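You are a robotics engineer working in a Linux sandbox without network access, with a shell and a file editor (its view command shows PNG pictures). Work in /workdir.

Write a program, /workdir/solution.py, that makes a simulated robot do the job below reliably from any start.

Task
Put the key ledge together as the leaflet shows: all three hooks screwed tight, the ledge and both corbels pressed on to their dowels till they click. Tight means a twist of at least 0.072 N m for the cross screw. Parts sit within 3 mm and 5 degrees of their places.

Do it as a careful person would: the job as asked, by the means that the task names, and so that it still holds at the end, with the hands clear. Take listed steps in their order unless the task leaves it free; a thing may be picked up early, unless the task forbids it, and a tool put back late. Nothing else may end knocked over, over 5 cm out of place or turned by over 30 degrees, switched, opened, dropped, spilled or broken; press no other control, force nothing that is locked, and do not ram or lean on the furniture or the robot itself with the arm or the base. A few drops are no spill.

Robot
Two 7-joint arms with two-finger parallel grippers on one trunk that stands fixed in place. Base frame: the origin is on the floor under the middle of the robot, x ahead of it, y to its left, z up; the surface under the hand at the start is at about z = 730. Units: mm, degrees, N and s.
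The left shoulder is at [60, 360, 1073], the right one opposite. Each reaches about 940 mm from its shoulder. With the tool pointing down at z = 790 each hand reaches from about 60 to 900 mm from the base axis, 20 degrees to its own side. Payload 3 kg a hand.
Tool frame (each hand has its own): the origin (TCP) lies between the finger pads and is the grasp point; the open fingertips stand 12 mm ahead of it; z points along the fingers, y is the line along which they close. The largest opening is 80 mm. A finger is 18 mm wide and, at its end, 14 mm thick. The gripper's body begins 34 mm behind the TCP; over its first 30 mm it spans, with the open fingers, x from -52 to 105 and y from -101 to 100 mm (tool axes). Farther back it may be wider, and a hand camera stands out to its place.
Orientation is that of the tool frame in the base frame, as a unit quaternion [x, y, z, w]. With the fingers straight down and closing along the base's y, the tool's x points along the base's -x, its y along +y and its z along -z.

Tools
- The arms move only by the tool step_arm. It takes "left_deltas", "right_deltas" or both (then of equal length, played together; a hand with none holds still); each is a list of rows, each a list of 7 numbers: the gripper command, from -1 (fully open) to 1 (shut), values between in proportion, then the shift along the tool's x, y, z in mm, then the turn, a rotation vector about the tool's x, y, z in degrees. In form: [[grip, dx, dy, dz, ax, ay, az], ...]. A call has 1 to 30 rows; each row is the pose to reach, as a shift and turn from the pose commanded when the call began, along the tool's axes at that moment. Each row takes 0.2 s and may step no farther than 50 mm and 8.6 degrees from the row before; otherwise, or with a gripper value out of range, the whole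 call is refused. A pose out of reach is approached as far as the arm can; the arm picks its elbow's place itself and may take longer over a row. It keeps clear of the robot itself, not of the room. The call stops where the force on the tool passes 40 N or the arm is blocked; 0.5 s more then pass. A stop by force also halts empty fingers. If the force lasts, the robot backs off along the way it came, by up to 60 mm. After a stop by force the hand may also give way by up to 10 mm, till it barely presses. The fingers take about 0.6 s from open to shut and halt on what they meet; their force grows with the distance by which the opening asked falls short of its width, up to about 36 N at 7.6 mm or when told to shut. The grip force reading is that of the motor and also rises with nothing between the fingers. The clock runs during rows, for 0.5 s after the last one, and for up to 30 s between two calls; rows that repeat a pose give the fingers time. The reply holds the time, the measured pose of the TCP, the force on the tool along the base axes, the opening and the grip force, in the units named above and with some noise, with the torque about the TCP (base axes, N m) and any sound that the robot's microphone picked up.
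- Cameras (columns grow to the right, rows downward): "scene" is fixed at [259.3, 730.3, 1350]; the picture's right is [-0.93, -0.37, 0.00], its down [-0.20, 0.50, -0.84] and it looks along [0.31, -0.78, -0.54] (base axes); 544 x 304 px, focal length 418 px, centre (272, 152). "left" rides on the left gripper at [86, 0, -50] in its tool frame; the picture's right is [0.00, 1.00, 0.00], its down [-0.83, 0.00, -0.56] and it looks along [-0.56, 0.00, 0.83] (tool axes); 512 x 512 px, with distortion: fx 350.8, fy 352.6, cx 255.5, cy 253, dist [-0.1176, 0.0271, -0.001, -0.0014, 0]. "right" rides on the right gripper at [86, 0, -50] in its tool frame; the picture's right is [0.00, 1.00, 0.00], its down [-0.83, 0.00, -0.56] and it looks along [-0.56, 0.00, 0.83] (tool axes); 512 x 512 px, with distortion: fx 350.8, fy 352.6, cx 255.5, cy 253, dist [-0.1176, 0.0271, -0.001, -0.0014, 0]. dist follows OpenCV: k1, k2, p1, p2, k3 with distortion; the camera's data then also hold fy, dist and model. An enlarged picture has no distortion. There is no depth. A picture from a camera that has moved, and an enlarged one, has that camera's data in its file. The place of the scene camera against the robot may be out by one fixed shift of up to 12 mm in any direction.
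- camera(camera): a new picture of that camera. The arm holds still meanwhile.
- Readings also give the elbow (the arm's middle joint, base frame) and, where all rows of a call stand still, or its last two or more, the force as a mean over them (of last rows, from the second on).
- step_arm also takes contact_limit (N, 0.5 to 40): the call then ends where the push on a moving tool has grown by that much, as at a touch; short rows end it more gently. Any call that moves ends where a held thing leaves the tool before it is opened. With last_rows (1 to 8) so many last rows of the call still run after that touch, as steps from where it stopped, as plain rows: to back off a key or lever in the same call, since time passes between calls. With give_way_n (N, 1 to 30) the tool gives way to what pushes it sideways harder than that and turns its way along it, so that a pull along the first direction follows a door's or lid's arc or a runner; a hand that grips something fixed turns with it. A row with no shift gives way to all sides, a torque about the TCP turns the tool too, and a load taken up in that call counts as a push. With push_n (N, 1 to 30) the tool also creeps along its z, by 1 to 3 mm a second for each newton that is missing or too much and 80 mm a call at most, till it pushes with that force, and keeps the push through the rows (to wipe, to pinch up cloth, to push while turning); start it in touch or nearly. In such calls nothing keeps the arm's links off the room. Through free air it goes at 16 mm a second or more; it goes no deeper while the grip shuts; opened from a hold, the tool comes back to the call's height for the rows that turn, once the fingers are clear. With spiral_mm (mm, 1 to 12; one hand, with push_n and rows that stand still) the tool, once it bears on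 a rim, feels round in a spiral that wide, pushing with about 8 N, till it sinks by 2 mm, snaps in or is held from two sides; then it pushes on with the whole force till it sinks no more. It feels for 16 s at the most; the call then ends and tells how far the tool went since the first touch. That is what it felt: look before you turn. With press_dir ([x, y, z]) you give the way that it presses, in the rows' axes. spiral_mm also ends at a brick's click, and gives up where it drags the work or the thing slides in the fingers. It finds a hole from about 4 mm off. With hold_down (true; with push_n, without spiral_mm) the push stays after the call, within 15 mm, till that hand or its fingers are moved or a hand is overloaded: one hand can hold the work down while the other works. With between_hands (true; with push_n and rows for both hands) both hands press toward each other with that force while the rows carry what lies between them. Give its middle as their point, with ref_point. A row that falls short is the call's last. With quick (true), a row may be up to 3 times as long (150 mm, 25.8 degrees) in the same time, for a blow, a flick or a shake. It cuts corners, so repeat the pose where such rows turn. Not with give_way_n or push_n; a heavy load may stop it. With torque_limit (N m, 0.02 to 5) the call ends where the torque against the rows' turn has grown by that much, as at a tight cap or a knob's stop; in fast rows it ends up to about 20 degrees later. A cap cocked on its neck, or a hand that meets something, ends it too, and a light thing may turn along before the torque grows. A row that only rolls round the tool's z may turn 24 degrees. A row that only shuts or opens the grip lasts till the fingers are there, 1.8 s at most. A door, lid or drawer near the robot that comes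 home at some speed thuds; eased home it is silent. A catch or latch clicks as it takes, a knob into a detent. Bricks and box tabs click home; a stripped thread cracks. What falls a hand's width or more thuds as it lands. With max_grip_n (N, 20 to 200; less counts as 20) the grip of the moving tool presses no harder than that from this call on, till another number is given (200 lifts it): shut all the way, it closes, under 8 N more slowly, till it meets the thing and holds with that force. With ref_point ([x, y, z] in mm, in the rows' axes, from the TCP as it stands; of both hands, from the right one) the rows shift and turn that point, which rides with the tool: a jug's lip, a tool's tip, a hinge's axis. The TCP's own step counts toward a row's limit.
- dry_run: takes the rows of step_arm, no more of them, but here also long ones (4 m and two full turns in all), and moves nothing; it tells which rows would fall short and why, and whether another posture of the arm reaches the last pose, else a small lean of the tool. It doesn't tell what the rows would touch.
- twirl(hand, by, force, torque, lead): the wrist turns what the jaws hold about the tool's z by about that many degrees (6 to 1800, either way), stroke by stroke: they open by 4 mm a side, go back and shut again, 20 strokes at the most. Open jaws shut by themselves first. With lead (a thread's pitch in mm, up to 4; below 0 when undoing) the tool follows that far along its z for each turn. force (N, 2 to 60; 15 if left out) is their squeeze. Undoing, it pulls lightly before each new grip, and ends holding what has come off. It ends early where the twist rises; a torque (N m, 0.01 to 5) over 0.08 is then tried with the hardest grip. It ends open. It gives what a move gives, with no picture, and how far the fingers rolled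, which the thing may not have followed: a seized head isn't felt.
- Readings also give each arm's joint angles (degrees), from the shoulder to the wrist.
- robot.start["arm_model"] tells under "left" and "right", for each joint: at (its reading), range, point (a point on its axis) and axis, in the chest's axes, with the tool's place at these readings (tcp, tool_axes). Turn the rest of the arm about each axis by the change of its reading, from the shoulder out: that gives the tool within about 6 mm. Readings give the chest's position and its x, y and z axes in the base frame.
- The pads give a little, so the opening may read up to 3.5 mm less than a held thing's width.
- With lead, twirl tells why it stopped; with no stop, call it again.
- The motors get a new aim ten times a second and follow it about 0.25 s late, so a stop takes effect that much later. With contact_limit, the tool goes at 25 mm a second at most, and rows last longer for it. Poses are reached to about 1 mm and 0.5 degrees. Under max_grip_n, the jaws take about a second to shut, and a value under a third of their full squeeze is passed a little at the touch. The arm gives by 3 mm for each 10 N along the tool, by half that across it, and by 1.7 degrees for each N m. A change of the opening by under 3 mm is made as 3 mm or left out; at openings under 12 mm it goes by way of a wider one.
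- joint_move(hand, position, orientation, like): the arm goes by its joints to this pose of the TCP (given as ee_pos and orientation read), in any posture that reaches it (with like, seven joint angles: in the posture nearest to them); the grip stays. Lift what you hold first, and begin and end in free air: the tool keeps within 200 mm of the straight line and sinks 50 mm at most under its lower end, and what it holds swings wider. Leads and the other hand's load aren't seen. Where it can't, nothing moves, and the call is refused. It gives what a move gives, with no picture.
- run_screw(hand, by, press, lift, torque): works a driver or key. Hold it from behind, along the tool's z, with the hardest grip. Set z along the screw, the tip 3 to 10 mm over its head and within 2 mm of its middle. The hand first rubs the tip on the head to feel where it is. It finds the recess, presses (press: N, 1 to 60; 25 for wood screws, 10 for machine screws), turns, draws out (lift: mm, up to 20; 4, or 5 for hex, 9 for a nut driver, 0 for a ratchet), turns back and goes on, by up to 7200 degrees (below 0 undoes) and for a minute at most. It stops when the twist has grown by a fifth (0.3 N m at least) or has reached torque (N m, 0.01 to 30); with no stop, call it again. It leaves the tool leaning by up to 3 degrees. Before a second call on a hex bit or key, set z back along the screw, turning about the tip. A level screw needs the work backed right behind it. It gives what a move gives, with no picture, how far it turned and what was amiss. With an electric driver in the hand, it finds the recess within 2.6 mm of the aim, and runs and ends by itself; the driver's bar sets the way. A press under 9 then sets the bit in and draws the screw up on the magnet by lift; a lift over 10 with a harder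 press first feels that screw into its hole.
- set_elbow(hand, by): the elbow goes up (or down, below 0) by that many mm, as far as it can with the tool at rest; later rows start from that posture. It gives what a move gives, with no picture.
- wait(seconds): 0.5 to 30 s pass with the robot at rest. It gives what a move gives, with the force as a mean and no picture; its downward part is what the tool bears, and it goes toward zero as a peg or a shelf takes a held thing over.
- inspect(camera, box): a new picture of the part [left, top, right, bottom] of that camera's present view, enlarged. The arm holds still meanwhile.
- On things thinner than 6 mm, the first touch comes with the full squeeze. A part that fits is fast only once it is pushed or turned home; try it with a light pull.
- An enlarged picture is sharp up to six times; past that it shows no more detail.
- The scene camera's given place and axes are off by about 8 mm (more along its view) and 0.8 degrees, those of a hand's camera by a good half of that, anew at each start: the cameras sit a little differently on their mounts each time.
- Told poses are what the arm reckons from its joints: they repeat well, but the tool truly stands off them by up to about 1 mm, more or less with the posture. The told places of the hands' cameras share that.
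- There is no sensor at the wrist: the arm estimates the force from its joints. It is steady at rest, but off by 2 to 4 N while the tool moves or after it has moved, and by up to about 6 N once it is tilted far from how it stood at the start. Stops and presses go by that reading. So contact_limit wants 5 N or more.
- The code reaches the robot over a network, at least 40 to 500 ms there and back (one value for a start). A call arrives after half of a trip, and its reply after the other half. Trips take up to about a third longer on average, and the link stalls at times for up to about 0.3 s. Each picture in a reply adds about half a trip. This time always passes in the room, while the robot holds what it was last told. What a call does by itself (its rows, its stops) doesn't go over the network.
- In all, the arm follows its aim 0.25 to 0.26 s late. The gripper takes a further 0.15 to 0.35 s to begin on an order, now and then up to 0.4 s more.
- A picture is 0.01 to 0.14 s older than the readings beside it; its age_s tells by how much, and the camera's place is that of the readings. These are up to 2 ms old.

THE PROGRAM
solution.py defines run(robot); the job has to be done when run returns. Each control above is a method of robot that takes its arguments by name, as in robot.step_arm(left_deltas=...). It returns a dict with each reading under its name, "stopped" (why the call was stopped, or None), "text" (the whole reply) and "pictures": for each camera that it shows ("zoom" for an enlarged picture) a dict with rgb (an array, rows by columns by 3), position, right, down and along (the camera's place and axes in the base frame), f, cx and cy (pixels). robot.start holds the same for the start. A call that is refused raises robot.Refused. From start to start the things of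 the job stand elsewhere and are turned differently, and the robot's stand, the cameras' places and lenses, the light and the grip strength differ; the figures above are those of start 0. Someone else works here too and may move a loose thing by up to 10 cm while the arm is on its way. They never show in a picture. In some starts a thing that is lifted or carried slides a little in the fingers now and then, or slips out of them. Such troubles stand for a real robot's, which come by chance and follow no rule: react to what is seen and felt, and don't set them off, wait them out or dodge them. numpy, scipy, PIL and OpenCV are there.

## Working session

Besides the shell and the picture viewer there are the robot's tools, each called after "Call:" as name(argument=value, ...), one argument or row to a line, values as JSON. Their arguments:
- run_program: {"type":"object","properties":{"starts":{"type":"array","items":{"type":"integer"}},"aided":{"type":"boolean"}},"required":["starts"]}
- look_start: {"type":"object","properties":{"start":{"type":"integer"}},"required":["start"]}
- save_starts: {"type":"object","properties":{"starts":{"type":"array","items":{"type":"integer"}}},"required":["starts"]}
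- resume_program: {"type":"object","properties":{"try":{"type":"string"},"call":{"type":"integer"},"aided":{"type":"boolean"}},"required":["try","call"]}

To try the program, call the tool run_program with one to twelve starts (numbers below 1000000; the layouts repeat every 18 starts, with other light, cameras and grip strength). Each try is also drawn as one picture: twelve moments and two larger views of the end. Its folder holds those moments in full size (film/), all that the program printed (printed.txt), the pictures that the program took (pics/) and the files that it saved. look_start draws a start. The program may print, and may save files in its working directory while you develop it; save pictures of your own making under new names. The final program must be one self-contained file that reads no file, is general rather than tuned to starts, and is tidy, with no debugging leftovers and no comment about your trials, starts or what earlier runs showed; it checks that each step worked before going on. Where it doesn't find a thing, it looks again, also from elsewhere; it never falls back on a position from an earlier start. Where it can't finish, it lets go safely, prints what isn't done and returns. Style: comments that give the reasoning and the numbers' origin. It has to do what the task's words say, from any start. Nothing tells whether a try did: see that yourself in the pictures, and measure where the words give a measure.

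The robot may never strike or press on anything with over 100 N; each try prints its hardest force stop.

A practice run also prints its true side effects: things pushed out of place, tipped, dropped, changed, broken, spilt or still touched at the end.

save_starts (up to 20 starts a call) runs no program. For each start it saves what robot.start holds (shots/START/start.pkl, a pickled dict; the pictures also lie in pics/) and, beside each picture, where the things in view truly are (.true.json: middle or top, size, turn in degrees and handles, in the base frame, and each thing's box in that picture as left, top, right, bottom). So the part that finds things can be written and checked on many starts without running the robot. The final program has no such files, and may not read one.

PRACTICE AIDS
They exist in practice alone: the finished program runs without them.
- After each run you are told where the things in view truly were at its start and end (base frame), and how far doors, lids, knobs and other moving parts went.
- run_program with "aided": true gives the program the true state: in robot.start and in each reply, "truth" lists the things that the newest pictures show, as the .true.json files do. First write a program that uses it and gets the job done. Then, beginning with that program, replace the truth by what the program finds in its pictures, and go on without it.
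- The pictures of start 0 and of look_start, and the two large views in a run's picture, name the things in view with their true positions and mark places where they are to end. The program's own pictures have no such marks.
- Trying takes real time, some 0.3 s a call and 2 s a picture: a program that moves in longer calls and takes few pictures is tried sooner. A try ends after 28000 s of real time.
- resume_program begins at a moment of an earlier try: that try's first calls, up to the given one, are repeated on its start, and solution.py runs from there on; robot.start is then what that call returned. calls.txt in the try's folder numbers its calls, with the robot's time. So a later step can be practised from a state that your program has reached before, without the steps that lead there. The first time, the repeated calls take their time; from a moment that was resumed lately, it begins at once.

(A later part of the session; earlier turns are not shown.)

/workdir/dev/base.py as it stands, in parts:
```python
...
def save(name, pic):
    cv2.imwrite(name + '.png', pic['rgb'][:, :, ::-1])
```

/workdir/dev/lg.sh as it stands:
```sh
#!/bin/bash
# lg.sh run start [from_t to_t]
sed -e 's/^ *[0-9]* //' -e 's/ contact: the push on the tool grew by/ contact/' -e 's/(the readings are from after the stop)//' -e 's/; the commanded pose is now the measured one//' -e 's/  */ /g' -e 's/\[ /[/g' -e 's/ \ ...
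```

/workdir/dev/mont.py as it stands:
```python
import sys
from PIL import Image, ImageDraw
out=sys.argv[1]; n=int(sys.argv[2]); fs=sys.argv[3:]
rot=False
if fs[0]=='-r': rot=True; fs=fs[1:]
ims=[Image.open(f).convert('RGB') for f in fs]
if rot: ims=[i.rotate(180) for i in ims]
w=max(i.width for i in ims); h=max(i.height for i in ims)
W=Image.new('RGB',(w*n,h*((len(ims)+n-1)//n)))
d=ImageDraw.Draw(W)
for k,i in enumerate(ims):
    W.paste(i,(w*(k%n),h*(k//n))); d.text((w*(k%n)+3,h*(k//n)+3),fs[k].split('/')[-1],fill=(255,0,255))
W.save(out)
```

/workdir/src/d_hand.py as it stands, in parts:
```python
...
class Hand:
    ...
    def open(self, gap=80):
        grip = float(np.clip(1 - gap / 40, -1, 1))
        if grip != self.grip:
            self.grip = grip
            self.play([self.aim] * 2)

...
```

```bash
cd /workdir; python3 dev/mont.py dev/m.png 4 runs/023_start5/d00[2-8]*.jpg runs/023_start5/d021*.jpg; python3 -c "
from PIL import Image
i=Image.open('dev/m.png'); i.resize((i.width*3//4,i.height*3//4)).save('dev/m.png')"; for s in 0 1 9 3 10 14 15; do echo == $s; dev/lg.sh 023 $s | grep -E "hook misfit|load hook|TROUBLE|gripped.* 14 " | sed 's/hook //' | cut -c1-90 | awk '{printf "%s | ", $0} /misfit|TROUBLE/{print ""}' | cut -c1-330; done
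```

```text
== 0
t159 gripped left 13.60 14 [-0.07 -0.02 0.22] lean 0.00 [0.3 -0.2 -0.2]  | t167 load [-0.59 0.02 -0.22] [0.03 -0.42 0.21] 1.00 13.40 #2 | t170 load [0.05 -0.01 -0.02] [-0.05 -0.14 0.16] 0.97 13.40 #3 | t185 misfit [-0.67 -0.15 -0.37] [-0.08 -0.12 -0.72]  | 
== 1
t155 gripped left 13.70 14 [0.31 -0.02 0.19] lean 0.00 [-1.5 0.8 -0.1]  | t160 load [-0.79 0.02 -0.31] [-0.17 1.73 -0.11] 1.00 13.70 #2 | t163 load [-0.16 0.04 0.08] [-0.05 0.37 -0.13] 0.99 13.70 #3 | t180 misfit [-0.05 0.12 -0.01] [-0.15 0.24 -1.]  | 
== 9
t143 gripped left 13.70 14 [0.16 -0.2 0.15] lean 0.00 [-0.1 -1. 0.1]  | t148 load [-1.19 -0. 0.27] [-0.18 3.58 -0.05] 1.00 13.70 #2 | t151 load [-0.22 0.03 0.07] [0. 0.59 -0.21] 0.99 13.70 #3 | t160 misfit [0.86 -0.42 -0.43] [0.01 0.2 -0.76]  | 
t489 TROUBLE the right hand has lost its load  | 
== 3
t158 gripped left 13.50 14 [-0.13 -0.14 -0.27] lean 0.00 [-0.8 -0.9 0.8]  | t163 load [-1.07 -0. 0.22] [0.02 -0.24 -0.1] 1.00 13.30 #2 | t165 load [-0.05 -0.01 -0.16] [-0.02 1.05 0.02] 0.99 13.30 #3 | t179 misfit [-1.14 0.48 1.42] [0.06 1.49 0.5]  | 
t187 misfit [-0.65 0.53 1.62] [0.03 2.07 -0.02]  | 
t202 misfit [-0.09 -0.1 -0.32] [0.03 1.68 -0.52]  | 
t210 misfit [0.61 0.07 -0.71] [0.09 1.16 -0.45]  | 
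t228 gripped right 13.30 14 [0.42 -0.01 -0.47] lean 20.99 [0.1 -1.7 0.7]  | t233 load [0.68 0.01 -1.59] [0.1 -1.17 -0.06] 1.00 13.30 #9 | t236 load [0.25 -0.03 -0.14] [0.03 1.44 -0.05] 0.98 13.30 #10 | t245 misfit [0.36 0.31 -1.25] [-0.21 1.95 -0.07]  | 
t256 misfit [0.49 -0.42 -1.34] [-0.01 1.89 -0.39]  | 
t266 misfit [0.42 0.13 -1.31] [-0.19 1.59 -0.41]  | 
t278 misfit [0.76 0.17 -1.26] [-0.18 1.55 -0.41]  | 
t292 misfit [0.69 -0.1 -1.4] [-0.1 1.87 -0.56]  | 
t305 TROUBLE the doesn't go into its pocket  | 
t362 gripped left 13.50 14 [-0.17 -0.11 0.66] lean 13.63 [-2.1 -0.6 1.2]  | t371 load [0.92 -0.24 -1.52] [-0.37 1.39 -0.06] 0.94 13.50 #17 | t373 load [0.26 0.05 -0.26] [-0.15 0.25 -0.11] 0.97 13.50 #18 | t382 misfit [-0.16 -0.25 -0.28] [0.12 0.1 1.69]  | 
t403 gripped right 13.50 14 [-0.2 0.22 0.16] lean 24.57 [-1.1 -0.4 1.3]  | t408 load [0. -0.12 -1.35] [-0.7 2.29 0.11] 0.95 13.30 #21 | t411 load [0.16 -0. -0.17] [-0.21 1.04 0.1] 0.95 13.30 #22 | t424 misfit [-1.5 -0.06 0.48] [1.96 0.39 -0.69]  | 
t435 misfit [0.74 -0.3 -0.87] [-0.33 0.46 -0.96]  | 
== 10
t157 gripped left 13.70 14 [-0.32 0.17 0.71] lean 10.00 [1. -0.6 0.5]  | t165 load [-0.56 -0.16 -0.28] [-0.11 0.14 -0.17] 0.99 13.70 #2 | t167 load [0.08 0. -0.11] [-0.07 -0. -0.08] 0.97 13.70 #3 | t176 misfit [-0.04 0.41 -0.67] [0.39 0.46 0.69]  | 
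t197 gripped right 13.70 14 [-0.44 -0.13 0.18] lean 0.00 [0.1 0.4 0.3]  | t202 load [-1.98 0.04 0.69] [0.09 3.17 -0.04] 1.00 13.70 #6 | t204 load [-0.49 0.06 0.23] [0.24 1. 0.04] 0.97 13.70 #7 | t214 misfit [4.58 0.25 0.87] [-0.34 -9.69 -0.27]  | 
t230 misfit [-2.21 1.09 3.07] [-0.26 -2.02 -0.69]  | 
t243 misfit [-1.88 -0.44 3.39] [2.04 -5.73 -1.28]  | 
t252 misfit [-4.01 -0.15 0.39] [-0.07 6.9 -0.87]  | 
t267 misfit [-0.91 -0.32 -1.08] [-0.01 1.89 -1.16]  | 
t272 TROUBLE the doesn't go into its pocket  | 
t312 gripped right 13.70 14 [-0.01 -0.15 0.49] lean 10.00 [-1.6 -0.9 -0.2]  | t316 TROUBLE the right hand has lost its load  | 
t359 gripped right 13.30 14 [0.14 -0.04 -0.92] lean 0.00 [-0.6 -0.5 0.2]  | t365 load [-0.29 -0.03 -0.44] [-0.03 1.87 0.01] 0.95 13.30 #16 | t367 load [0.07 -0.01 -0.07] [0.01 -2.05 -0.02] 0.95 13.30 #17 | t375 misfit [-0.65 -0.31 1.12] [0.1 2.84 0.31]  | 
t389 misfit [-0.76 -0.72 1.44] [0.04 1.91 -0.21]  | 
t404 misfit [-2.4 -0.63 1.52] [0.06 0.67 -0.48]  | 
t414 misfit [-0.37 -0.06 1.82] [0.07 -0.56 -0.07]  | 
t424 misfit [-1.25 -0.6 1.98] [0.14 -0.93 -0.11]  | 
t436 TROUBLE the doesn't go into its pocket  | 
t476 gripped right 13.70 14 [0.38 -0.15 -0.14] lean 0.00 [-0.6 0.5 -0.7]  | t481 load [-7.57 -0.12 -4.87] [0.06 -18.7 0.03] 0.45 13.70 #24 | t484 load [1.11 -0.03 9.57] [0.17 -5.58 0.07] 0.47 13.70 #25 | t485 TROUBLE the right arm didn't get there (stopped in row 3 (right hand): the force on t | 
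t523 gripped right 13.30 14 [-0.14 0.1 -0.58] lean 0.00 [-2.7 0.8 0.4]  | t528 load [0.76 -0.01 -1.18] [-0.03 -0.66 0.01] 1.00 13.30 #27 | t531 load [0.06 -0. -0.01] [0.01 1.55 0.03] 1.00 13.30 #28 | t541 misfit [0.47 -0.18 -0.77] [-0.05 0.67 -0.47]  | 
t552 gripped right 13.70 14 [0.34 0.25 0.56] lean 0.00 [-1.9 -0.4 1.2]  | t558 load [-1.16 -0.01 -0.02] [0.08 1.66 0.08] 1.00 13.70 #31 | t560 load [-0.18 0.02 0.03] [-0.01 1.23 -0.06] 0.99 13.70 #32 | t575 misfit [0.23 -0.17 -0.52] [-0.42 -0.47 -0.25]  | 
t635 TROUBLE the right hand has lost its load  | 
t691 TROUBLE the right arm didn't get there (out of reach)  | 
t830 TROUBLE the right hand has lost its load  | 
== 14
t308 gripped left 13.70 14 [-0.48 0.5 0.29] lean 0.00 [0.2 -2.2 2.]  | t313 load [-1. 0.11 0.32] [-0.05 -0.37 0.13] 0.98 13.70 #2 | t315 load [0.05 0.04 -0.01] [-0.07 0.09 -0.06] 0.98 13.70 #3 | t331 misfit [1.41 -0.61 1.] [0.02 -2.88 -0.12]  | 
t343 misfit [-0.58 0.04 -0.4] [-0.08 -0.1 -0.44]  | 
t377 load [-1.71 0.02 1.05] [-0.09 -0.69 -0.3] 0.94 39.80 #7 | t407 gripped right 13.70 14 [-0.19 -0.18 0.43] lean 31.15 [0. 0.8 2.1]  | t419 load [-0.58 -0.03 -0.09] [-0.07 0.15 0.1] 1.00 13.70 #9 | t436 TROUBLE the right arm didn't get there (out of reach)  | 
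t437 TROUBLE the right arm didn't get there (out of reach)  | 
t439 TROUBLE the right arm didn't get there (out of reach)  | 
t440 TROUBLE the right arm didn't get there (out of reach)  | 
t441 TROUBLE the right arm didn't get there (out of reach)  | 
== 15
t185 gripped left 13.80 14 [0.47 0.1 -0.31] lean 17.77 [-1.9 0.1 1.4]  | t191 load [-0.41 -0.02 -0.2] [-0.27 1.67 0.61] 1.00 13.80 #2 | t194 load [0.02 -0.02 -0.08] [0.02 0.35 0.29] 0.99 13.80 #3 | t203 misfit [0.36 -0.04 -0.27] [-0.22 0.28 -0.84]  | 
t222 gripped left 13.80 14 [0.62 -0.26 0.19] lean 0.00 [-0.2 -0.4 1.8]  | t230 load [-1.35 0.05 -0.2] [0.19 3.06 0.09] 1.00 13.80 #6 | t232 load [-1.1 0.14 0.49] [0.16 1.59 0.09] 0.98 13.80 #7 | t247 misfit [-1.13 -0.25 1.29] [-0.14 2.78 -0.46]  | 
t255 misfit [-0.11 -0.11 0.97] [-0.15 2.86 -0.25]  | 
t264 misfit [2.48 0.28 0.02] [-0.2 -3.71 -0.41]  | 
t279 misfit [-1.18 0.62 1.29] [-0.22 1.31 -0.62]  | 
t290 misfit [-1.39 0.49 1.49] [-0.35 2.26 -0.89]  | 
t295 TROUBLE the doesn't go into its pocket  | 
t340 gripped left 13.60 14 [0.16 -0.18 0.71] lean 15.58 [0.1 -0.5 -0.2]  | t348 load [1.37 0.09 -2.37] [0.13 -1.86 -0.35] 1.00 13.60 #14 | t350 load [-0.11 0.03 0.08] [0.04 1.42 -0.21] 0.97 13.60 #15 | t359 misfit [0.72 -0.09 -0.5] [-0.13 0.89 -0.11]  | 
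t375 gripped left 13.80 14 [1.03 0.15 0.25] lean 0.00 [-1. -1.6 0.4]  | t383 load [-1.25 -0.02 -0.44] [-0.06 2.51 0.67] 1.00 13.80 #18 | t386 load [-0.03 0.13 -0.27] [0.1 0.8 0.51] 0.98 13.80 #19 | t402 misfit [0.73 -0.08 -0.69] [-0.14 0.46 -0.86]  | 
t470 TROUBLE the right hand has lost its load  | 
```

View /workdir/dev/m.png

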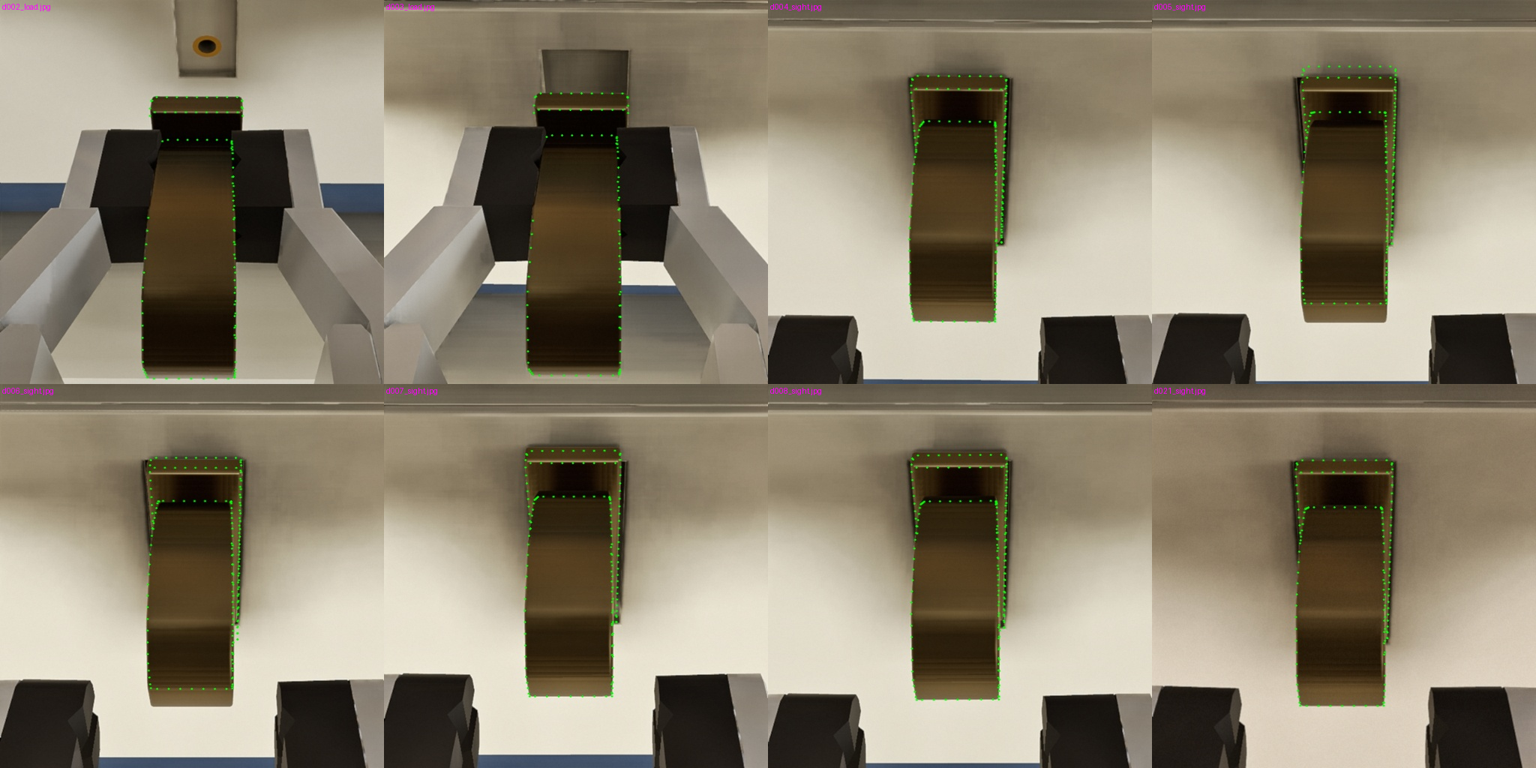

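```bash
cd /workdir; ls; wc -l src/*.py dev/*.py; cat dev/mk.sh dev/rec.py dev/j1.py dev/x2.py
```

```text
dev
pics
runs
shots
solution.py
src
start0
   227 src/a_geom.py
   191 src/b_models.py
   148 src/c_view.py
   219 src/d_hand.py
   104 src/e_bench.py
   204 src/f_find.py
   107 src/g_plan.py
   217 src/h_work.py
   136 src/i_carry.py
   324 src/j_job.py
     8 dev/a1.py
    18 dev/a10.py
    23 dev/a11.py
    42 dev/a2.py
    25 dev/a3.py
    28 dev/a4.py
    17 dev/a5.py
    32 dev/a6.py
    36 dev/a7.py
    17 dev/a8.py
    32 dev/a9.py
    61 dev/base.py
    56 dev/dv.py
    74 dev/e1.py
    33 dev/e2.py
    57 dev/e3.py
    39 dev/e4.py
    50 dev/e5.py
    15 dev/e6.py
    22 dev/e7.py
    38 dev/e8.py
    29 dev/ecommon.py
    65 dev/f1.py
    14 dev/f2.py
    27 dev/f3.py
    13 dev/f4.py
    94 dev/fake.py
    11 dev/j1.py
    19 dev/k1.py
    19 dev/k2.py
    13 dev/k3.py
     6 dev/k4.py
    11 dev/k5.py
    10 dev/k6.py
    12 dev/k7.py
    30 dev/k8.py
     4 dev/l2.py
    17 dev/lst.py
    13 dev/mont.py
   309 dev/old_geom.py
    44 dev/p1.py
    73 dev/rec.py
    19 dev/t1.py
    35 dev/t2.py
    22 dev/t3.py
    18 dev/t4.py
     6 dev/t5.py
    11 dev/t7.py
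     6 dev/tp.py
    32 dev/vis0.py
    19 dev/x1.py
    11 dev/x2.py
  3612 total
#!/bin/bash
cd /workdir; cat src/[a-z]_*.py dev/rec.py "$@" > solution.py; python3 -c "import solution"


# ---- dev only
import pickle, time, traceback, os
np.set_printoptions(suppress=True, precision=2, linewidth=170)
LOG = []
REPLAY = None  # (tape file, calls)
LIMIT, CPU_LIMIT = 600, 400  # seconds of real and of processor time for a test
T0 = time.time()
def log(*a):
    with open('log.txt', 'a') as f: f.write(f'{time.time()-T0:5.0f} ' + ' '.join(str(x) for x in a) + '\n')
class TimeUp(BaseException): pass
def time_up(*a): raise TimeUp()
def pack(r):
    return {**r, 'pictures': {k: {**p, 'rgb': cv2.imencode('.png', p['rgb'])[1]} for k, p in (r.get('pictures') or {}).items()}}
def unpack(r):
    return {**r, 'pictures': {k: {**p, 'rgb': p['rgb'] if p['rgb'].ndim == 3 else cv2.imdecode(p['rgb'], 1)} for k, p in (r.get('pictures') or {}).items()}}
def vpack(v):
    d = dict(v.__dict__); d.pop('tones'); d['rgb'] = cv2.imencode('.png', v.rgb)[1]; return d
class Recorder:
    def __init__(s, robot):
        s.robot, s.start, s.Refused, s.tape, s.old = robot, robot.start, robot.Refused, [], []
        if REPLAY:
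            s.start, old = pickle.load(open(REPLAY[0], 'rb')); s.old = old[:REPLAY[1]]
        s.truth = s.start.get('truth'); s.t = 0
    def __getattr__(s, name):
        def f(**kw):
            n = len(s.tape)
            if n < len(s.old) and s.old[n][0] != name:
                if name in ('step_arm', 'dry_run'):
                    log('replay: extra', name, n); return dict([r for m, k, r in s.tape if m == name and not isinstance(r, str)][-1])
                while n < len(s.old) and s.old[n][0] in ('step_arm', 'dry_run'): log('replay: skipped', n + 1); s.tape.append(s.old[n]); n += 1
            if n < len(s.old):
                if s.old[n][0] != name: raise RuntimeError(f'replay differs at {n+1}: {s.old[n][0]} vs {name}')
                r = s.old[n][2]
                if isinstance(r, str): s.tape.append(s.old[n]); raise s.Refused(r)
                if n + 1 == len(s.old): log('---- live from here')
            else:
                try: r = getattr(s.robot, name)(**kw)
                except s.robot.Refused as e:
                    s.tape.append((name, kw, str(e))); log('REFUSED', name, e); raise
            s.tape.append((name, kw, r if n < len(s.old) else pack(r)))
            if r.get('truth'): s.truth = r['truth']
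            s.t = r.get('time') or s.t
            extra = [l for l in r['text'].split('\n') if not l.startswith(('time:', 'left_', 'right_', 'chest ', 'truth', 'taken')) and 'joints allow' not in l and 'every row is in reach' not in l and 'cy of its own' not in l]
            extra = [l for l in extra if l]
            if extra and name not in ('camera', 'inspect'): log(f'  [{len(s.tape)} {name} t={r.get("time")}]', ' | '.join(extra)[:500].replace("; the commanded pose now lies on the row's line, as far along as the tool got", ''))
            return unpack(r)
        return f
def dump(name, view, items, others=()):
    im = np.ascontiguousarray(view.rgb[:, :, ::-1]).copy()
    for shape, pose in items:
        p, t = view.visible(shape, pose, view.fingers + list(others))
        if len(p):
            for u in view.project(apply(pose, p)):
                cv2.circle(im, (int(round(u[0] * 16)), int(round(u[1] * 16))), 12, (0, 255, 0), -1, cv2.LINE_AA, 4)
    dump.n = getattr(dump, 'n', 0) + 1
    cv2.imwrite(f'd{dump.n:03d}_{name}.jpg', im)
def recorded(main):
    def run(robot):
        import signal, threading
        guard = threading.Timer(LIMIT + 200, os._exit, [3]); guard.daemon = True; guard.start()
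        try:
            signal.signal(signal.SIGALRM, time_up); signal.signal(signal.SIGPROF, time_up)
            signal.setitimer(signal.ITIMER_REAL, LIMIT); signal.setitimer(signal.ITIMER_PROF, CPU_LIMIT)
        except ValueError: log('no signals')
        rec = Recorder(robot)
        try: main(rec)
        except (Exception, TimeUp): log(traceback.format_exc()); print(traceback.format_exc()[-200:])
        signal.setitimer(signal.ITIMER_REAL, 0); signal.setitimer(signal.ITIMER_PROF, 0); guard.cancel()
        log('end; robot time', rec.t, 'cpu', round(time.process_time()))
        pickle.dump((rec.start, rec.tape), open('tape.pkl', 'wb'))
    return run
START=int(os.getcwd().split('start')[-1].split('_')[0]) if 'start' in os.getcwd() else -1
REC=[None]
def fmt(x):
    if isinstance(x,(float,np.floating)): return f'{x:.2f}'
    if isinstance(x,tuple): return ' '.join(map(fmt,x))
    return str(x)
def DEBUG(*a,view=None,show=()):
    if view is not None: dump(str(a[0]).replace(' ','_'),view,show)
    log(f't{REC[0].t:.0f}',*map(fmt,a),f'#{dump.n}' if view is not None else '')
def true(*names):
    log('   TRUE',' '.join(f"{t['name'].split()[-1]}{tuple(int(c) for c in t['centre'])}y{t['yaw']:.0f}t{t['tilt']:.0f}" for t in REC[0].truth or [] if t['name'].split()[-1] in names))
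LIMIT,CPU_LIMIT=500,450
def main(robot):
    REC[0]=robot; job=Job(robot)
    job.attempt(lambda turn:job.survey())
    for k in range(3): job.attempt(job.mount_hook)
    for k in range(3): job.attempt(job.insert_screw)
    for k in range(3): job.attempt(job.tighten)
    job.attempt(job.return_driver)
    for k in (CORBELS,CORBELS,LEDGES): job.attempt(job.press_on,k)
    for h in job.hands: job.park(h)
run=recorded(main)
```

```bash
cd /workdir; cat src/a_geom.py src/b_models.py
```

```text
from collections import namedtuple
from functools import cache, cached_property
from itertools import islice, product

import cv2
import numpy as np
from scipy.spatial import ConvexHull
from scipy.spatial.transform import Rotation


# ------------------------------------------------------------------ geometry

X, Y, Z = np.eye(3)


def unit(v):
    v = np.asarray(v, float)
    return v / np.maximum(np.linalg.norm(v, axis=-1, keepdims=True), 1e-9)


def rot(axis, degrees):
    return Rotation.from_rotvec(unit(axis) * np.radians(degrees)).as_matrix()


def frame(p=(0, 0, 0), R=np.eye(3)):
    """A pose as a 4 x 4 matrix."""
    T = np.eye(4)
    T[:3, :3], T[:3, 3] = R, p
    return T


def nudge(v):
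    """A pose from a shift (mm) and a rotation vector (degrees)."""
    return frame(v[:3], cv2.Rodrigues(np.radians(np.array(v[3:6], float)))[0])


def inv(T):
    return frame(-T[:3, :3].T @ T[:3, 3], T[:3, :3].T)


def apply(T, points):
    return np.asarray(points, float) @ T[:3, :3].T + T[:3, 3]


def apply_each(poses, points):
    return points @ poses[:, :3, :3].transpose(0, 2, 1) + poses[:, None, :3, 3]


def shifted(T, v):
    """The pose T moved by v along the base axes."""
    return frame(T[:3, 3] + v, T[:3, :3])


def turn_vector(R):
    return Rotation.from_matrix(R[:3, :3]).as_rotvec(degrees=True)


def turn_between(A, B):
    return np.linalg.norm(turn_vector(A[:3, :3].T @ B[:3, :3]))


def angle(a, b):
    return np.degrees(np.arccos(np.clip(unit(a) @ unit(b), -1, 1)))


def swing(a, b):
    """The shortest turn that takes direction a to direction b."""
    axis = np.cross(a, b)
    return rot(axis if np.linalg.norm(axis) > 1e-6 else Y, angle(a, b))


def heading(v):
    return np.degrees(np.arctan2(v[..., 1], v[..., 0]))


def wrap(degrees):
    return (degrees + 180) % 360 - 180


def box_corners(x, y, z):
    return np.array([(a, b, c) for a in x for b in y for c in z], float)


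def disc(radius):
    return cv2.getStructuringElement(cv2.MORPH_ELLIPSE, (2 * radius + 1,) * 2)


class Shape:
    """A solid made of convex pieces, with the lines that a camera sees of it."""

    def __init__(self, spacing=2.0):
        self.spacing = spacing
        self.pieces, self.planes = [], []
        self.rods = np.zeros((0, 5))  # of turned faces: a point of the axis, radius, slope
        self.points, self.tangents = np.zeros((0, 3)), np.zeros((0, 3))
        # Between two faces that blend into each other a line shows only as
        # outline; their normals tell when. Zero normals: it always shows.
        self.normals = np.zeros((0, 2, 3))

    def piece(self, corners):
        self.pieces.append(np.array(corners, float))
        self.planes.append(np.unique(ConvexHull(corners).equations.round(5), axis=0))

    def add(self, points, tangents, normals=np.zeros((2, 3))):
        self.points = np.vstack([self.points, points])
        self.tangents = np.vstack([self.tangents, np.broadcast_to(tangents, points.shape)])
        self.normals = np.vstack([self.normals, np.broadcast_to(normals, (len(points), 2, 3))])

    def along(self, a, b):
        n = max(1, int(round(np.linalg.norm(b - a) / self.spacing)))
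        return a + np.outer((np.arange(n) + 0.5) / n, b - a)

    def line(self, a, b, normals=np.zeros((2, 3))):
        a, b = np.array(a, float), np.array(b, float)
        self.add(self.along(a, b), unit(b - a), normals)

    def loop(self, corners):
        for a, b in zip(corners, np.roll(corners, -1, axis=0)):
            self.line(a, b)

    def rectangle(self, x, y, z):
        self.loop(np.array([(x[0], y[0], z), (x[1], y[0], z), (x[1], y[1], z), (x[0], y[1], z)]))

    def circle(self, centre, radius, slopes=None):
        """A circle about z; with the slopes of the faces that meet there, only as outline."""
        a = np.linspace(0, 2 * np.pi, max(10, int(2 * np.pi * radius / self.spacing)), endpoint=False)
        out = np.c_[np.cos(a), np.sin(a), 0 * a]
        normals = np.zeros((2, 3)) if slopes is None else np.stack([out - k * Z for k in slopes], axis=1)
        self.add(centre + radius * out, np.cross(Z, out), normals)

    def prism(self, profile, half_width, blended=()):
        """The lines of an (x, z) profile drawn out along y."""
        ring = np.array([(x, 0, z) for x, z in profile], float)
        side = half_width * Y
        self.loop(ring + side)
        self.loop(ring - side)
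        normals = unit(np.cross(np.roll(ring, -1, axis=0) - ring, Y))
        for i, p in enumerate(ring):
            self.line(p - side, p + side, normals[[i - 1, i]] * (i in blended))

    def slab(self, profile, half_width):
        self.piece([(x, y, z) for x, z in profile for y in (-half_width, half_width)])

    def block(self, x, y, z):
        self.piece(box_corners(x, y, z))
        for level in z:
            self.rectangle(x, y, level)
        for a in x:
            for b in y:
                self.line((a, b, z[0]), (a, b, z[1]))

    def rod(self, foot, profile, sharp=()):
        """A turned piece along z, from (height, radius) pairs; it has visible rings at those in sharp."""
        a = np.arange(12) * np.pi / 6
        rings = [np.c_[r * np.cos(a), r * np.sin(a), 0 * a + z] + foot for z, r in profile]
        slopes = [1e3] + [(r1 - r0) / (z1 - z0) for (z0, r0), (z1, r1) in zip(profile, profile[1:])] + [-1e3]
        first = 0
        for i, (z, radius) in enumerate(profile):
            self.circle(foot + z * Z, radius, None if i in sharp else slopes[i:i + 2])
            if i:
                ends = self.along(np.array(profile[i - 1], float), np.array(profile[i], float))
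                self.rods = np.vstack([self.rods, np.c_[foot + np.outer(ends[:, 0], Z), ends[:, 1],
                                                        [slopes[i]] * len(ends)]])
            if slopes[i + 1] > slopes[i] or i == len(profile) - 1:  # a convex stretch ends here
                self.piece(np.vstack(rings[first:i + 1]))
                first = i

    def hides(self, eye, points):
        """Which of the points lie behind this solid, seen from eye."""
        hidden = np.zeros(len(points), bool)
        way = eye - points
        for planes in self.planes:
            # The faces are drawn in by 0.15 mm so that a line doesn't hide itself.
            height = points @ planes[:, :3].T + planes[:, 3] + 0.15
            slope = way @ planes[:, :3].T
            slope[np.abs(slope) < 1e-9] = 1e-9
            cut = -height / slope
            enter = np.where(slope < 0, cut, 0).max(axis=1, initial=0)
            leave = np.where(slope > 0, cut, 1).min(axis=1, initial=1)
            hidden |= enter < leave
        return hidden

    def lines(self, eye):
        """Points and directions of the lines that can be seen from eye."""
        facing = np.einsum('nkj,nj->nk', self.normals, eye - self.points)
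        shows = facing[:, 0] * facing[:, 1] <= 0
        points, tangents = [self.points[shows]], [self.tangents[shows]]
        # A turned face shows its outline where the line of sight grazes it.
        way, radius, slope = eye - self.rods[:, :3], self.rods[:, 3:4], self.rods[:, 4:]
        toward = unit(way * (1, 1, 0))
        cosine = (radius + slope * way[:, 2:]) / np.maximum(np.hypot(way[:, :1], way[:, 1:2]), 1e-9)
        grazed = np.abs(cosine[:, 0]) < 1
        for side in (1, -1):
            out = cosine * toward + side * np.sqrt(np.maximum(1 - cosine ** 2, 0)) * np.cross(Z, toward)
            points.append((self.rods[:, :3] + radius * out)[grazed])
            tangents.append(unit(Z + slope * out)[grazed])
        points, tangents = np.vstack(points), np.vstack(tangents)
        seen = ~self.hides(eye, points)
        return points[seen], tangents[seen]

    def distance(self, points):
        """How far points are from the solid (short of the truth near its corners)."""
        return np.min([(points @ p[:, :3].T + p[:, 3]).max(axis=1) for p in self.planes], axis=0)

    @cached_property
    def corners(self):
        return np.vstack(self.pieces)

    @cached_property
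    def middle(self):
        return (self.corners.min(axis=0) + self.corners.max(axis=0)) / 2

    @cached_property
    def size(self):
        return np.ptp(self.corners, axis=0).max()

    @cached_property
    def skin(self):
        """Points all over its faces, about one spacing apart."""
        points = [self.corners]
        for corners in self.pieces:
            for a, b, c in corners[ConvexHull(corners).simplices]:
                points += [self.along(a + t * (b - a), a + t * (c - a))
                           for t in np.linspace(0, 1, 2 + int(np.linalg.norm([b - a, c - a]) / self.spacing))]
        points = np.vstack(points)
        _, first = np.unique(np.floor(points / self.spacing), axis=0, return_index=True)
        return np.unique(np.vstack([self.corners, points[first]]), axis=0)


# --------------------------------------------------------------------- models
# All sizes are in mm and were measured on enlarged pictures of the kit.
# A part's frame has its origin under its middle, and the axes that the back
# board has once the part is mounted: x toward the ledge, z up.

MAT_HEIGHT = 8          # the blue work board stands that much above the table
MAT_SIZE = (310, 680)
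STRIP_HOLES = [(-120, y, 0) for y in (-30, -75, -120)]
BOARD_TOP = 19
POCKET_DEPTH = 3
POCKETS = [(-24, y) for y in (95, 0, -95)]
HOOK_PLATE = 4
HOOK_HOLE = 13          # from the hook's middle, along its x
SCREW_SHANK, SCREW_LENGTH = 18, 22
DOWELS = [(x, side * y) for side in (1, -1) for x, y in ((-4, 172), (28, 172), (52, 120))]
DOWEL_HEIGHT = 12.5
CORBEL_SEATS = [(13, 172), (13, -172)]
LEDGE_SEAT = (52, 0)
LEDGE_HEIGHT = 68
DRIVER_BUTT, DRIVER_BALANCE, DRIVER_TIP = -104, -38, 100.3  # along its z, from the handle's front
FINGERTIP = 12
TABLE = 730             # about, as the task tells


def make_board():
    shape = Shape(4)
    shape.piece(box_corners((-60, 60), (-200, 200), (0, BOARD_TOP - POCKET_DEPTH)))
    between = [((-49, 1), y) for y in ((-200, -105), (-85, -10), (10, 85), (105, 200))]
    for x, y in between + [(x, (-200, 200)) for x in ((-60, -49), (1, 60))]:
        shape.piece(box_corners(x, y, (0, BOARD_TOP)))
    shape.rectangle((-60, 60), (-200, 200), BOARD_TOP)
    for x, y in POCKETS:
        shape.rectangle((x - 24.6, x + 24.6), (y - 9.55, y + 9.55), BOARD_TOP - 0.6)  # below its chamfer
        for radius in (2.95, 4.7):  # the threaded brass insert
            shape.circle((x + HOOK_HOLE, y, BOARD_TOP - POCKET_DEPTH), radius)
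    for x, y in DOWELS:
        shape.rod(np.array([x, y, BOARD_TOP]), [(0, 3.95), (DOWEL_HEIGHT - 1.5, 3.95), (DOWEL_HEIGHT, 2.4)])
    return shape


def make_hook():
    outer = [(-15.6, 3.8), (-21.4, 11.4), (-23.5, 23.5), (-20.1, 34.6), (-10.4, 40.6), (-2.6, 39.6), (-1.1, 38.6)]
    inner = [(-10, 3.8), (-17, 13.5), (-18.7, 23), (-16, 31.7), (-9.6, 35.8), (-3.3, 34.9), (-1.5, 35.5)]
    tip = [(-0.6, 37)]
    shape = Shape(2)
    shape.block((-24, 24), (-9, 9), (0, HOOK_PLATE - 0.2))  # its edges are bevelled
    shape.circle((HOOK_HOLE, 0, HOOK_PLATE - 0.2), 3)
    shape.prism(outer + tip + inner[::-1], 6.95, blended=range(1, 14))
    for i in range(len(outer) - 1):
        shape.slab(outer[i:i + 2] + inner[i:i + 2] + tip * (i == 5), 6.95)
    return shape


def make_corbel():
    ogee = [(20, 54), (18, 46), (11, 37), (1, 32), (-13, 30), (-23, 26), (-30, 19)]
    shape = Shape(2.5)
    shape.prism([(-30, 0), (30, 0), (30, 54)] + ogee, 10, blended=range(4, 9))
    shape.slab([(-30, 0), (1, 0)] + ogee[3:], 10)
    for (x1, z1), (x0, z0) in zip(ogee[:3], ogee[1:4]):
        shape.slab([(x0, 0), (30, 0), (30, z1), (x1, z1), (x0, z0)], 10)
    return shape


def make_screw():
    shape = Shape(1.2)
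    shape.rod(np.zeros(3), [(0, 1.8), (1, 2.5), (SCREW_SHANK, 2.5)])
    shape.rod(np.zeros(3), [(SCREW_SHANK, 4.47), (20.8, 4.47), (SCREW_LENGTH, 3.55)], sharp=(0, 1))
    shape.circle((0, 0, SCREW_LENGTH), 2.87)  # the mouth of the recess
    return shape


def make_ledge():
    nose = [(8 * np.cos(a), LEDGE_HEIGHT - 8 + 8 * np.sin(a)) for a in np.radians(range(0, 181, 45))]
    shape = Shape(4)
    shape.prism([(-8, 0), (8, 0)] + nose, 210, blended=range(2, 7))
    shape.slab([(-8, 0), (8, 0)] + nose, 210)
    return shape


def make_driver():
    shape = Shape(3)
    shape.rod(np.zeros(3), [(DRIVER_BUTT, 5), (-102.4, 10.5), (-99, 15.2), (-94, 16.6), (-87.5, 16.45), (-52, 16.2),
                            (-40, 15.35), (-24.5, 12.35), (-17, 12.7), (-7, 13.3), (-3, 10.75), (-1, 8)],
              sharp=(4, 7))  # where orange meets black
    shape.rod(np.zeros(3), [(-1, 2.83), (85, 2.83), (96.5, 2.8), (DRIVER_TIP, 0.6)], sharp=(1,))
    return shape


def make_leaflet():
    """The leaflet on its stand; origin under the middle of its lower edge."""
    shape = Shape(6)
    shape.slab([(0, 0), (153, 265), (193, 0)], 210)
    shape.loop(np.array([(0, -210, 0), (0, 210, 0), (153, 210, 265), (153, -210, 265)]))
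    return shape


def make_mat():
    """The blue work board with its strip and chocks; origin on its top, under the back board."""
    shape = Shape(5)
    shape.block((-160, 150), (-340, 340), (-MAT_HEIGHT, 0))
    shape.block((-135, -105), (-140, -10), (0, 9))
    for floor in STRIP_HOLES:
        shape.circle(floor + 9 * Z, 2.7)
    for side in (1, -1):
        shape.block((-12, 2), (-290 + 16 * side, -290 + 24 * side), (0, 14))
        for y in (-150, 150):
            shape.block((120 + 9.5 * side, 120 + 17.5 * side), (y - 15, y + 15), (0, 14))
    return shape


def make_walls():
    """The walls behind the table and on its right, in the mat's frame."""
    shape = Shape()
    shape.piece(box_corners((385, 480), (-700, 600), (-MAT_HEIGHT, 1500)))
    shape.piece(box_corners((-500, 385), (-700, -600), (-MAT_HEIGHT, 1500)))
    return shape


def make_finger(side):
    """A finger at an opening of zero, in the tool frame, with the outline of its black pad."""
    shape = Shape(5)
    shape.piece(box_corners((-8.7, 8.7), (0, 14 * side), (-6.4, FINGERTIP)))
    shape.piece(np.vstack([box_corners((-10.5, 10.5), (a * side, b * side), [z])
                           for a, b, z in ((8.3, 15, -6.4), (13, 26.5, -22), (13, 26.5, -34))]))
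    return shape


def make_pad(side):
    """The edges of a black finger pad that its hand's camera sees, at an opening of zero."""
    shape = Shape(1)
    for a, b in (((8.7, 9.1, -5.4), (7.8, 9.55, 7.25)), ((7.7, 8.05, -6.4), (-7.7, 8.05, -6.4)),
                 ((-8.7, 1.5, -6.4), (-8.7, 7, -6.4)), ((7.8, 2.5, 9.25), (7.8, 11, 9.25))):
        shape.line(np.multiply(a, (1, side, 1)), np.multiply(b, (1, side, 1)))
    return shape


def make_palm():
    """The gripper's body, the box on its back, its camera and the wrist, in the tool frame."""
    shape = Shape(13)
    shape.piece(np.vstack([box_corners((-21, 21), (-101, 101), [-34]),
                           box_corners((-31, 31), (-104, 104), (-85, -105))]))
    shape.piece(box_corners((-53, -28), (-17, 17), (-46, -86)))
    shape.slab([(96, -47), (110, -68), (88, -87), (30, -103), (30, -90), (73, -62)], 16)
    shape.piece(box_corners((-45, 45), (-100, 100), (-105, -150)))
    shape.piece(box_corners((-50, 50), (-50, 50), (-150, -285)))
    return shape


BOARD, HOOK, CORBEL, SCREW = make_board(), make_hook(), make_corbel(), make_screw()
LEDGE, DRIVER, MAT, LEAFLET = make_ledge(), make_driver(), make_mat(), make_leaflet()
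WALLS, PALM = make_walls(), make_palm()
FINGERS = {side: make_finger(side) for side in (1, -1)}
PADS = {side: make_pad(side) for side in (1, -1)}


def fingers_at(tool, gap):
    return [(FINGERS[side], tool @ frame(side * gap / 2 * Y)) for side in (1, -1)]


# A pinch is a point of a part, the line along which the fingers close there, the
# part's width, and how much less it is liked than the best one.
Pinch = namedtuple('Pinch', 'point axis width cost')
# Rests are the directions (in the part's frame) that can point down when it lies still,
# the first as it is mounted. A turned part looks the same after any turn about its z.
Kind = namedtuple('Kind', 'name shape turned rests pinches')

HOOKS = Kind('hook', HOOK, False, ((0, 0, -1), (0, 1, 0.06), (0, -1, 0.06), (-1, 0, 0.02), (0.8, 0, 0.6)), (
    Pinch((-16, 0, 15.5), (0, 1, 0), 14, 0), Pinch((-19, 0, 24), (0, 1, 0), 14, 0.5),
    Pinch((-13, 0, 34), (0, 1, 0), 14, 1.5), *(Pinch((-9, y, 20.3), (0, 0, 1), 41, 1) for y in (-3, 3)),
    *(Pinch((0, y, 2), (1, 0, 0), 48, 1) for y in (-2, 2))))
CORBELS = Kind('corbel', CORBEL, False,
               ((0, 0, -1), (0, 1, 0), (0, -1, 0), (1, 0, 0), (-0.546, 0, 0.838), (-1, 0, 0)), (
    Pinch((2, 0, 23), (0, 1, 0), 20, 0), Pinch((-14, 0, 18), (0, 1, 0), 20, 2), Pinch((18, 0, 30), (0, 1, 0), 20, 2),
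    *(Pinch((0, y, 12), (1, 0, 0), 60, 1) for y in (-5, 5))))
SCREWS = Kind('screw', SCREW, True, ((0, 0, -1), (1, 0, -0.116), (0, 0, 1)), (Pinch((0, 0, 19.4), (0, 1, 0), 9, 0),))
LEDGES = Kind('ledge', LEDGE, False, ((0, 0, -1), (1, 0, 0)), (
    *(Pinch((0, y, 52), (1, 0, 0), 16, (y / 25) ** 2) for y in range(-75, 76, 15)),))
DRIVERS = Kind('screwdriver', DRIVER, True, ((1, 0, 0.06),), (Pinch((0, 0, DRIVER_BALANCE), (0, 1, 0), 31, 0),))


def resting(rest, yaw):
    return rot(Z, yaw) @ swing(np.array(rest, float), -Z)


def spun(pose, y):
    """The pose turned about its own z till its y is as near to that direction as can be."""
    z = pose[:3, 2]
    x = unit(np.cross(y, z))
    return frame(pose[:3, 3], np.array([x, np.cross(z, x), z]).T)
```

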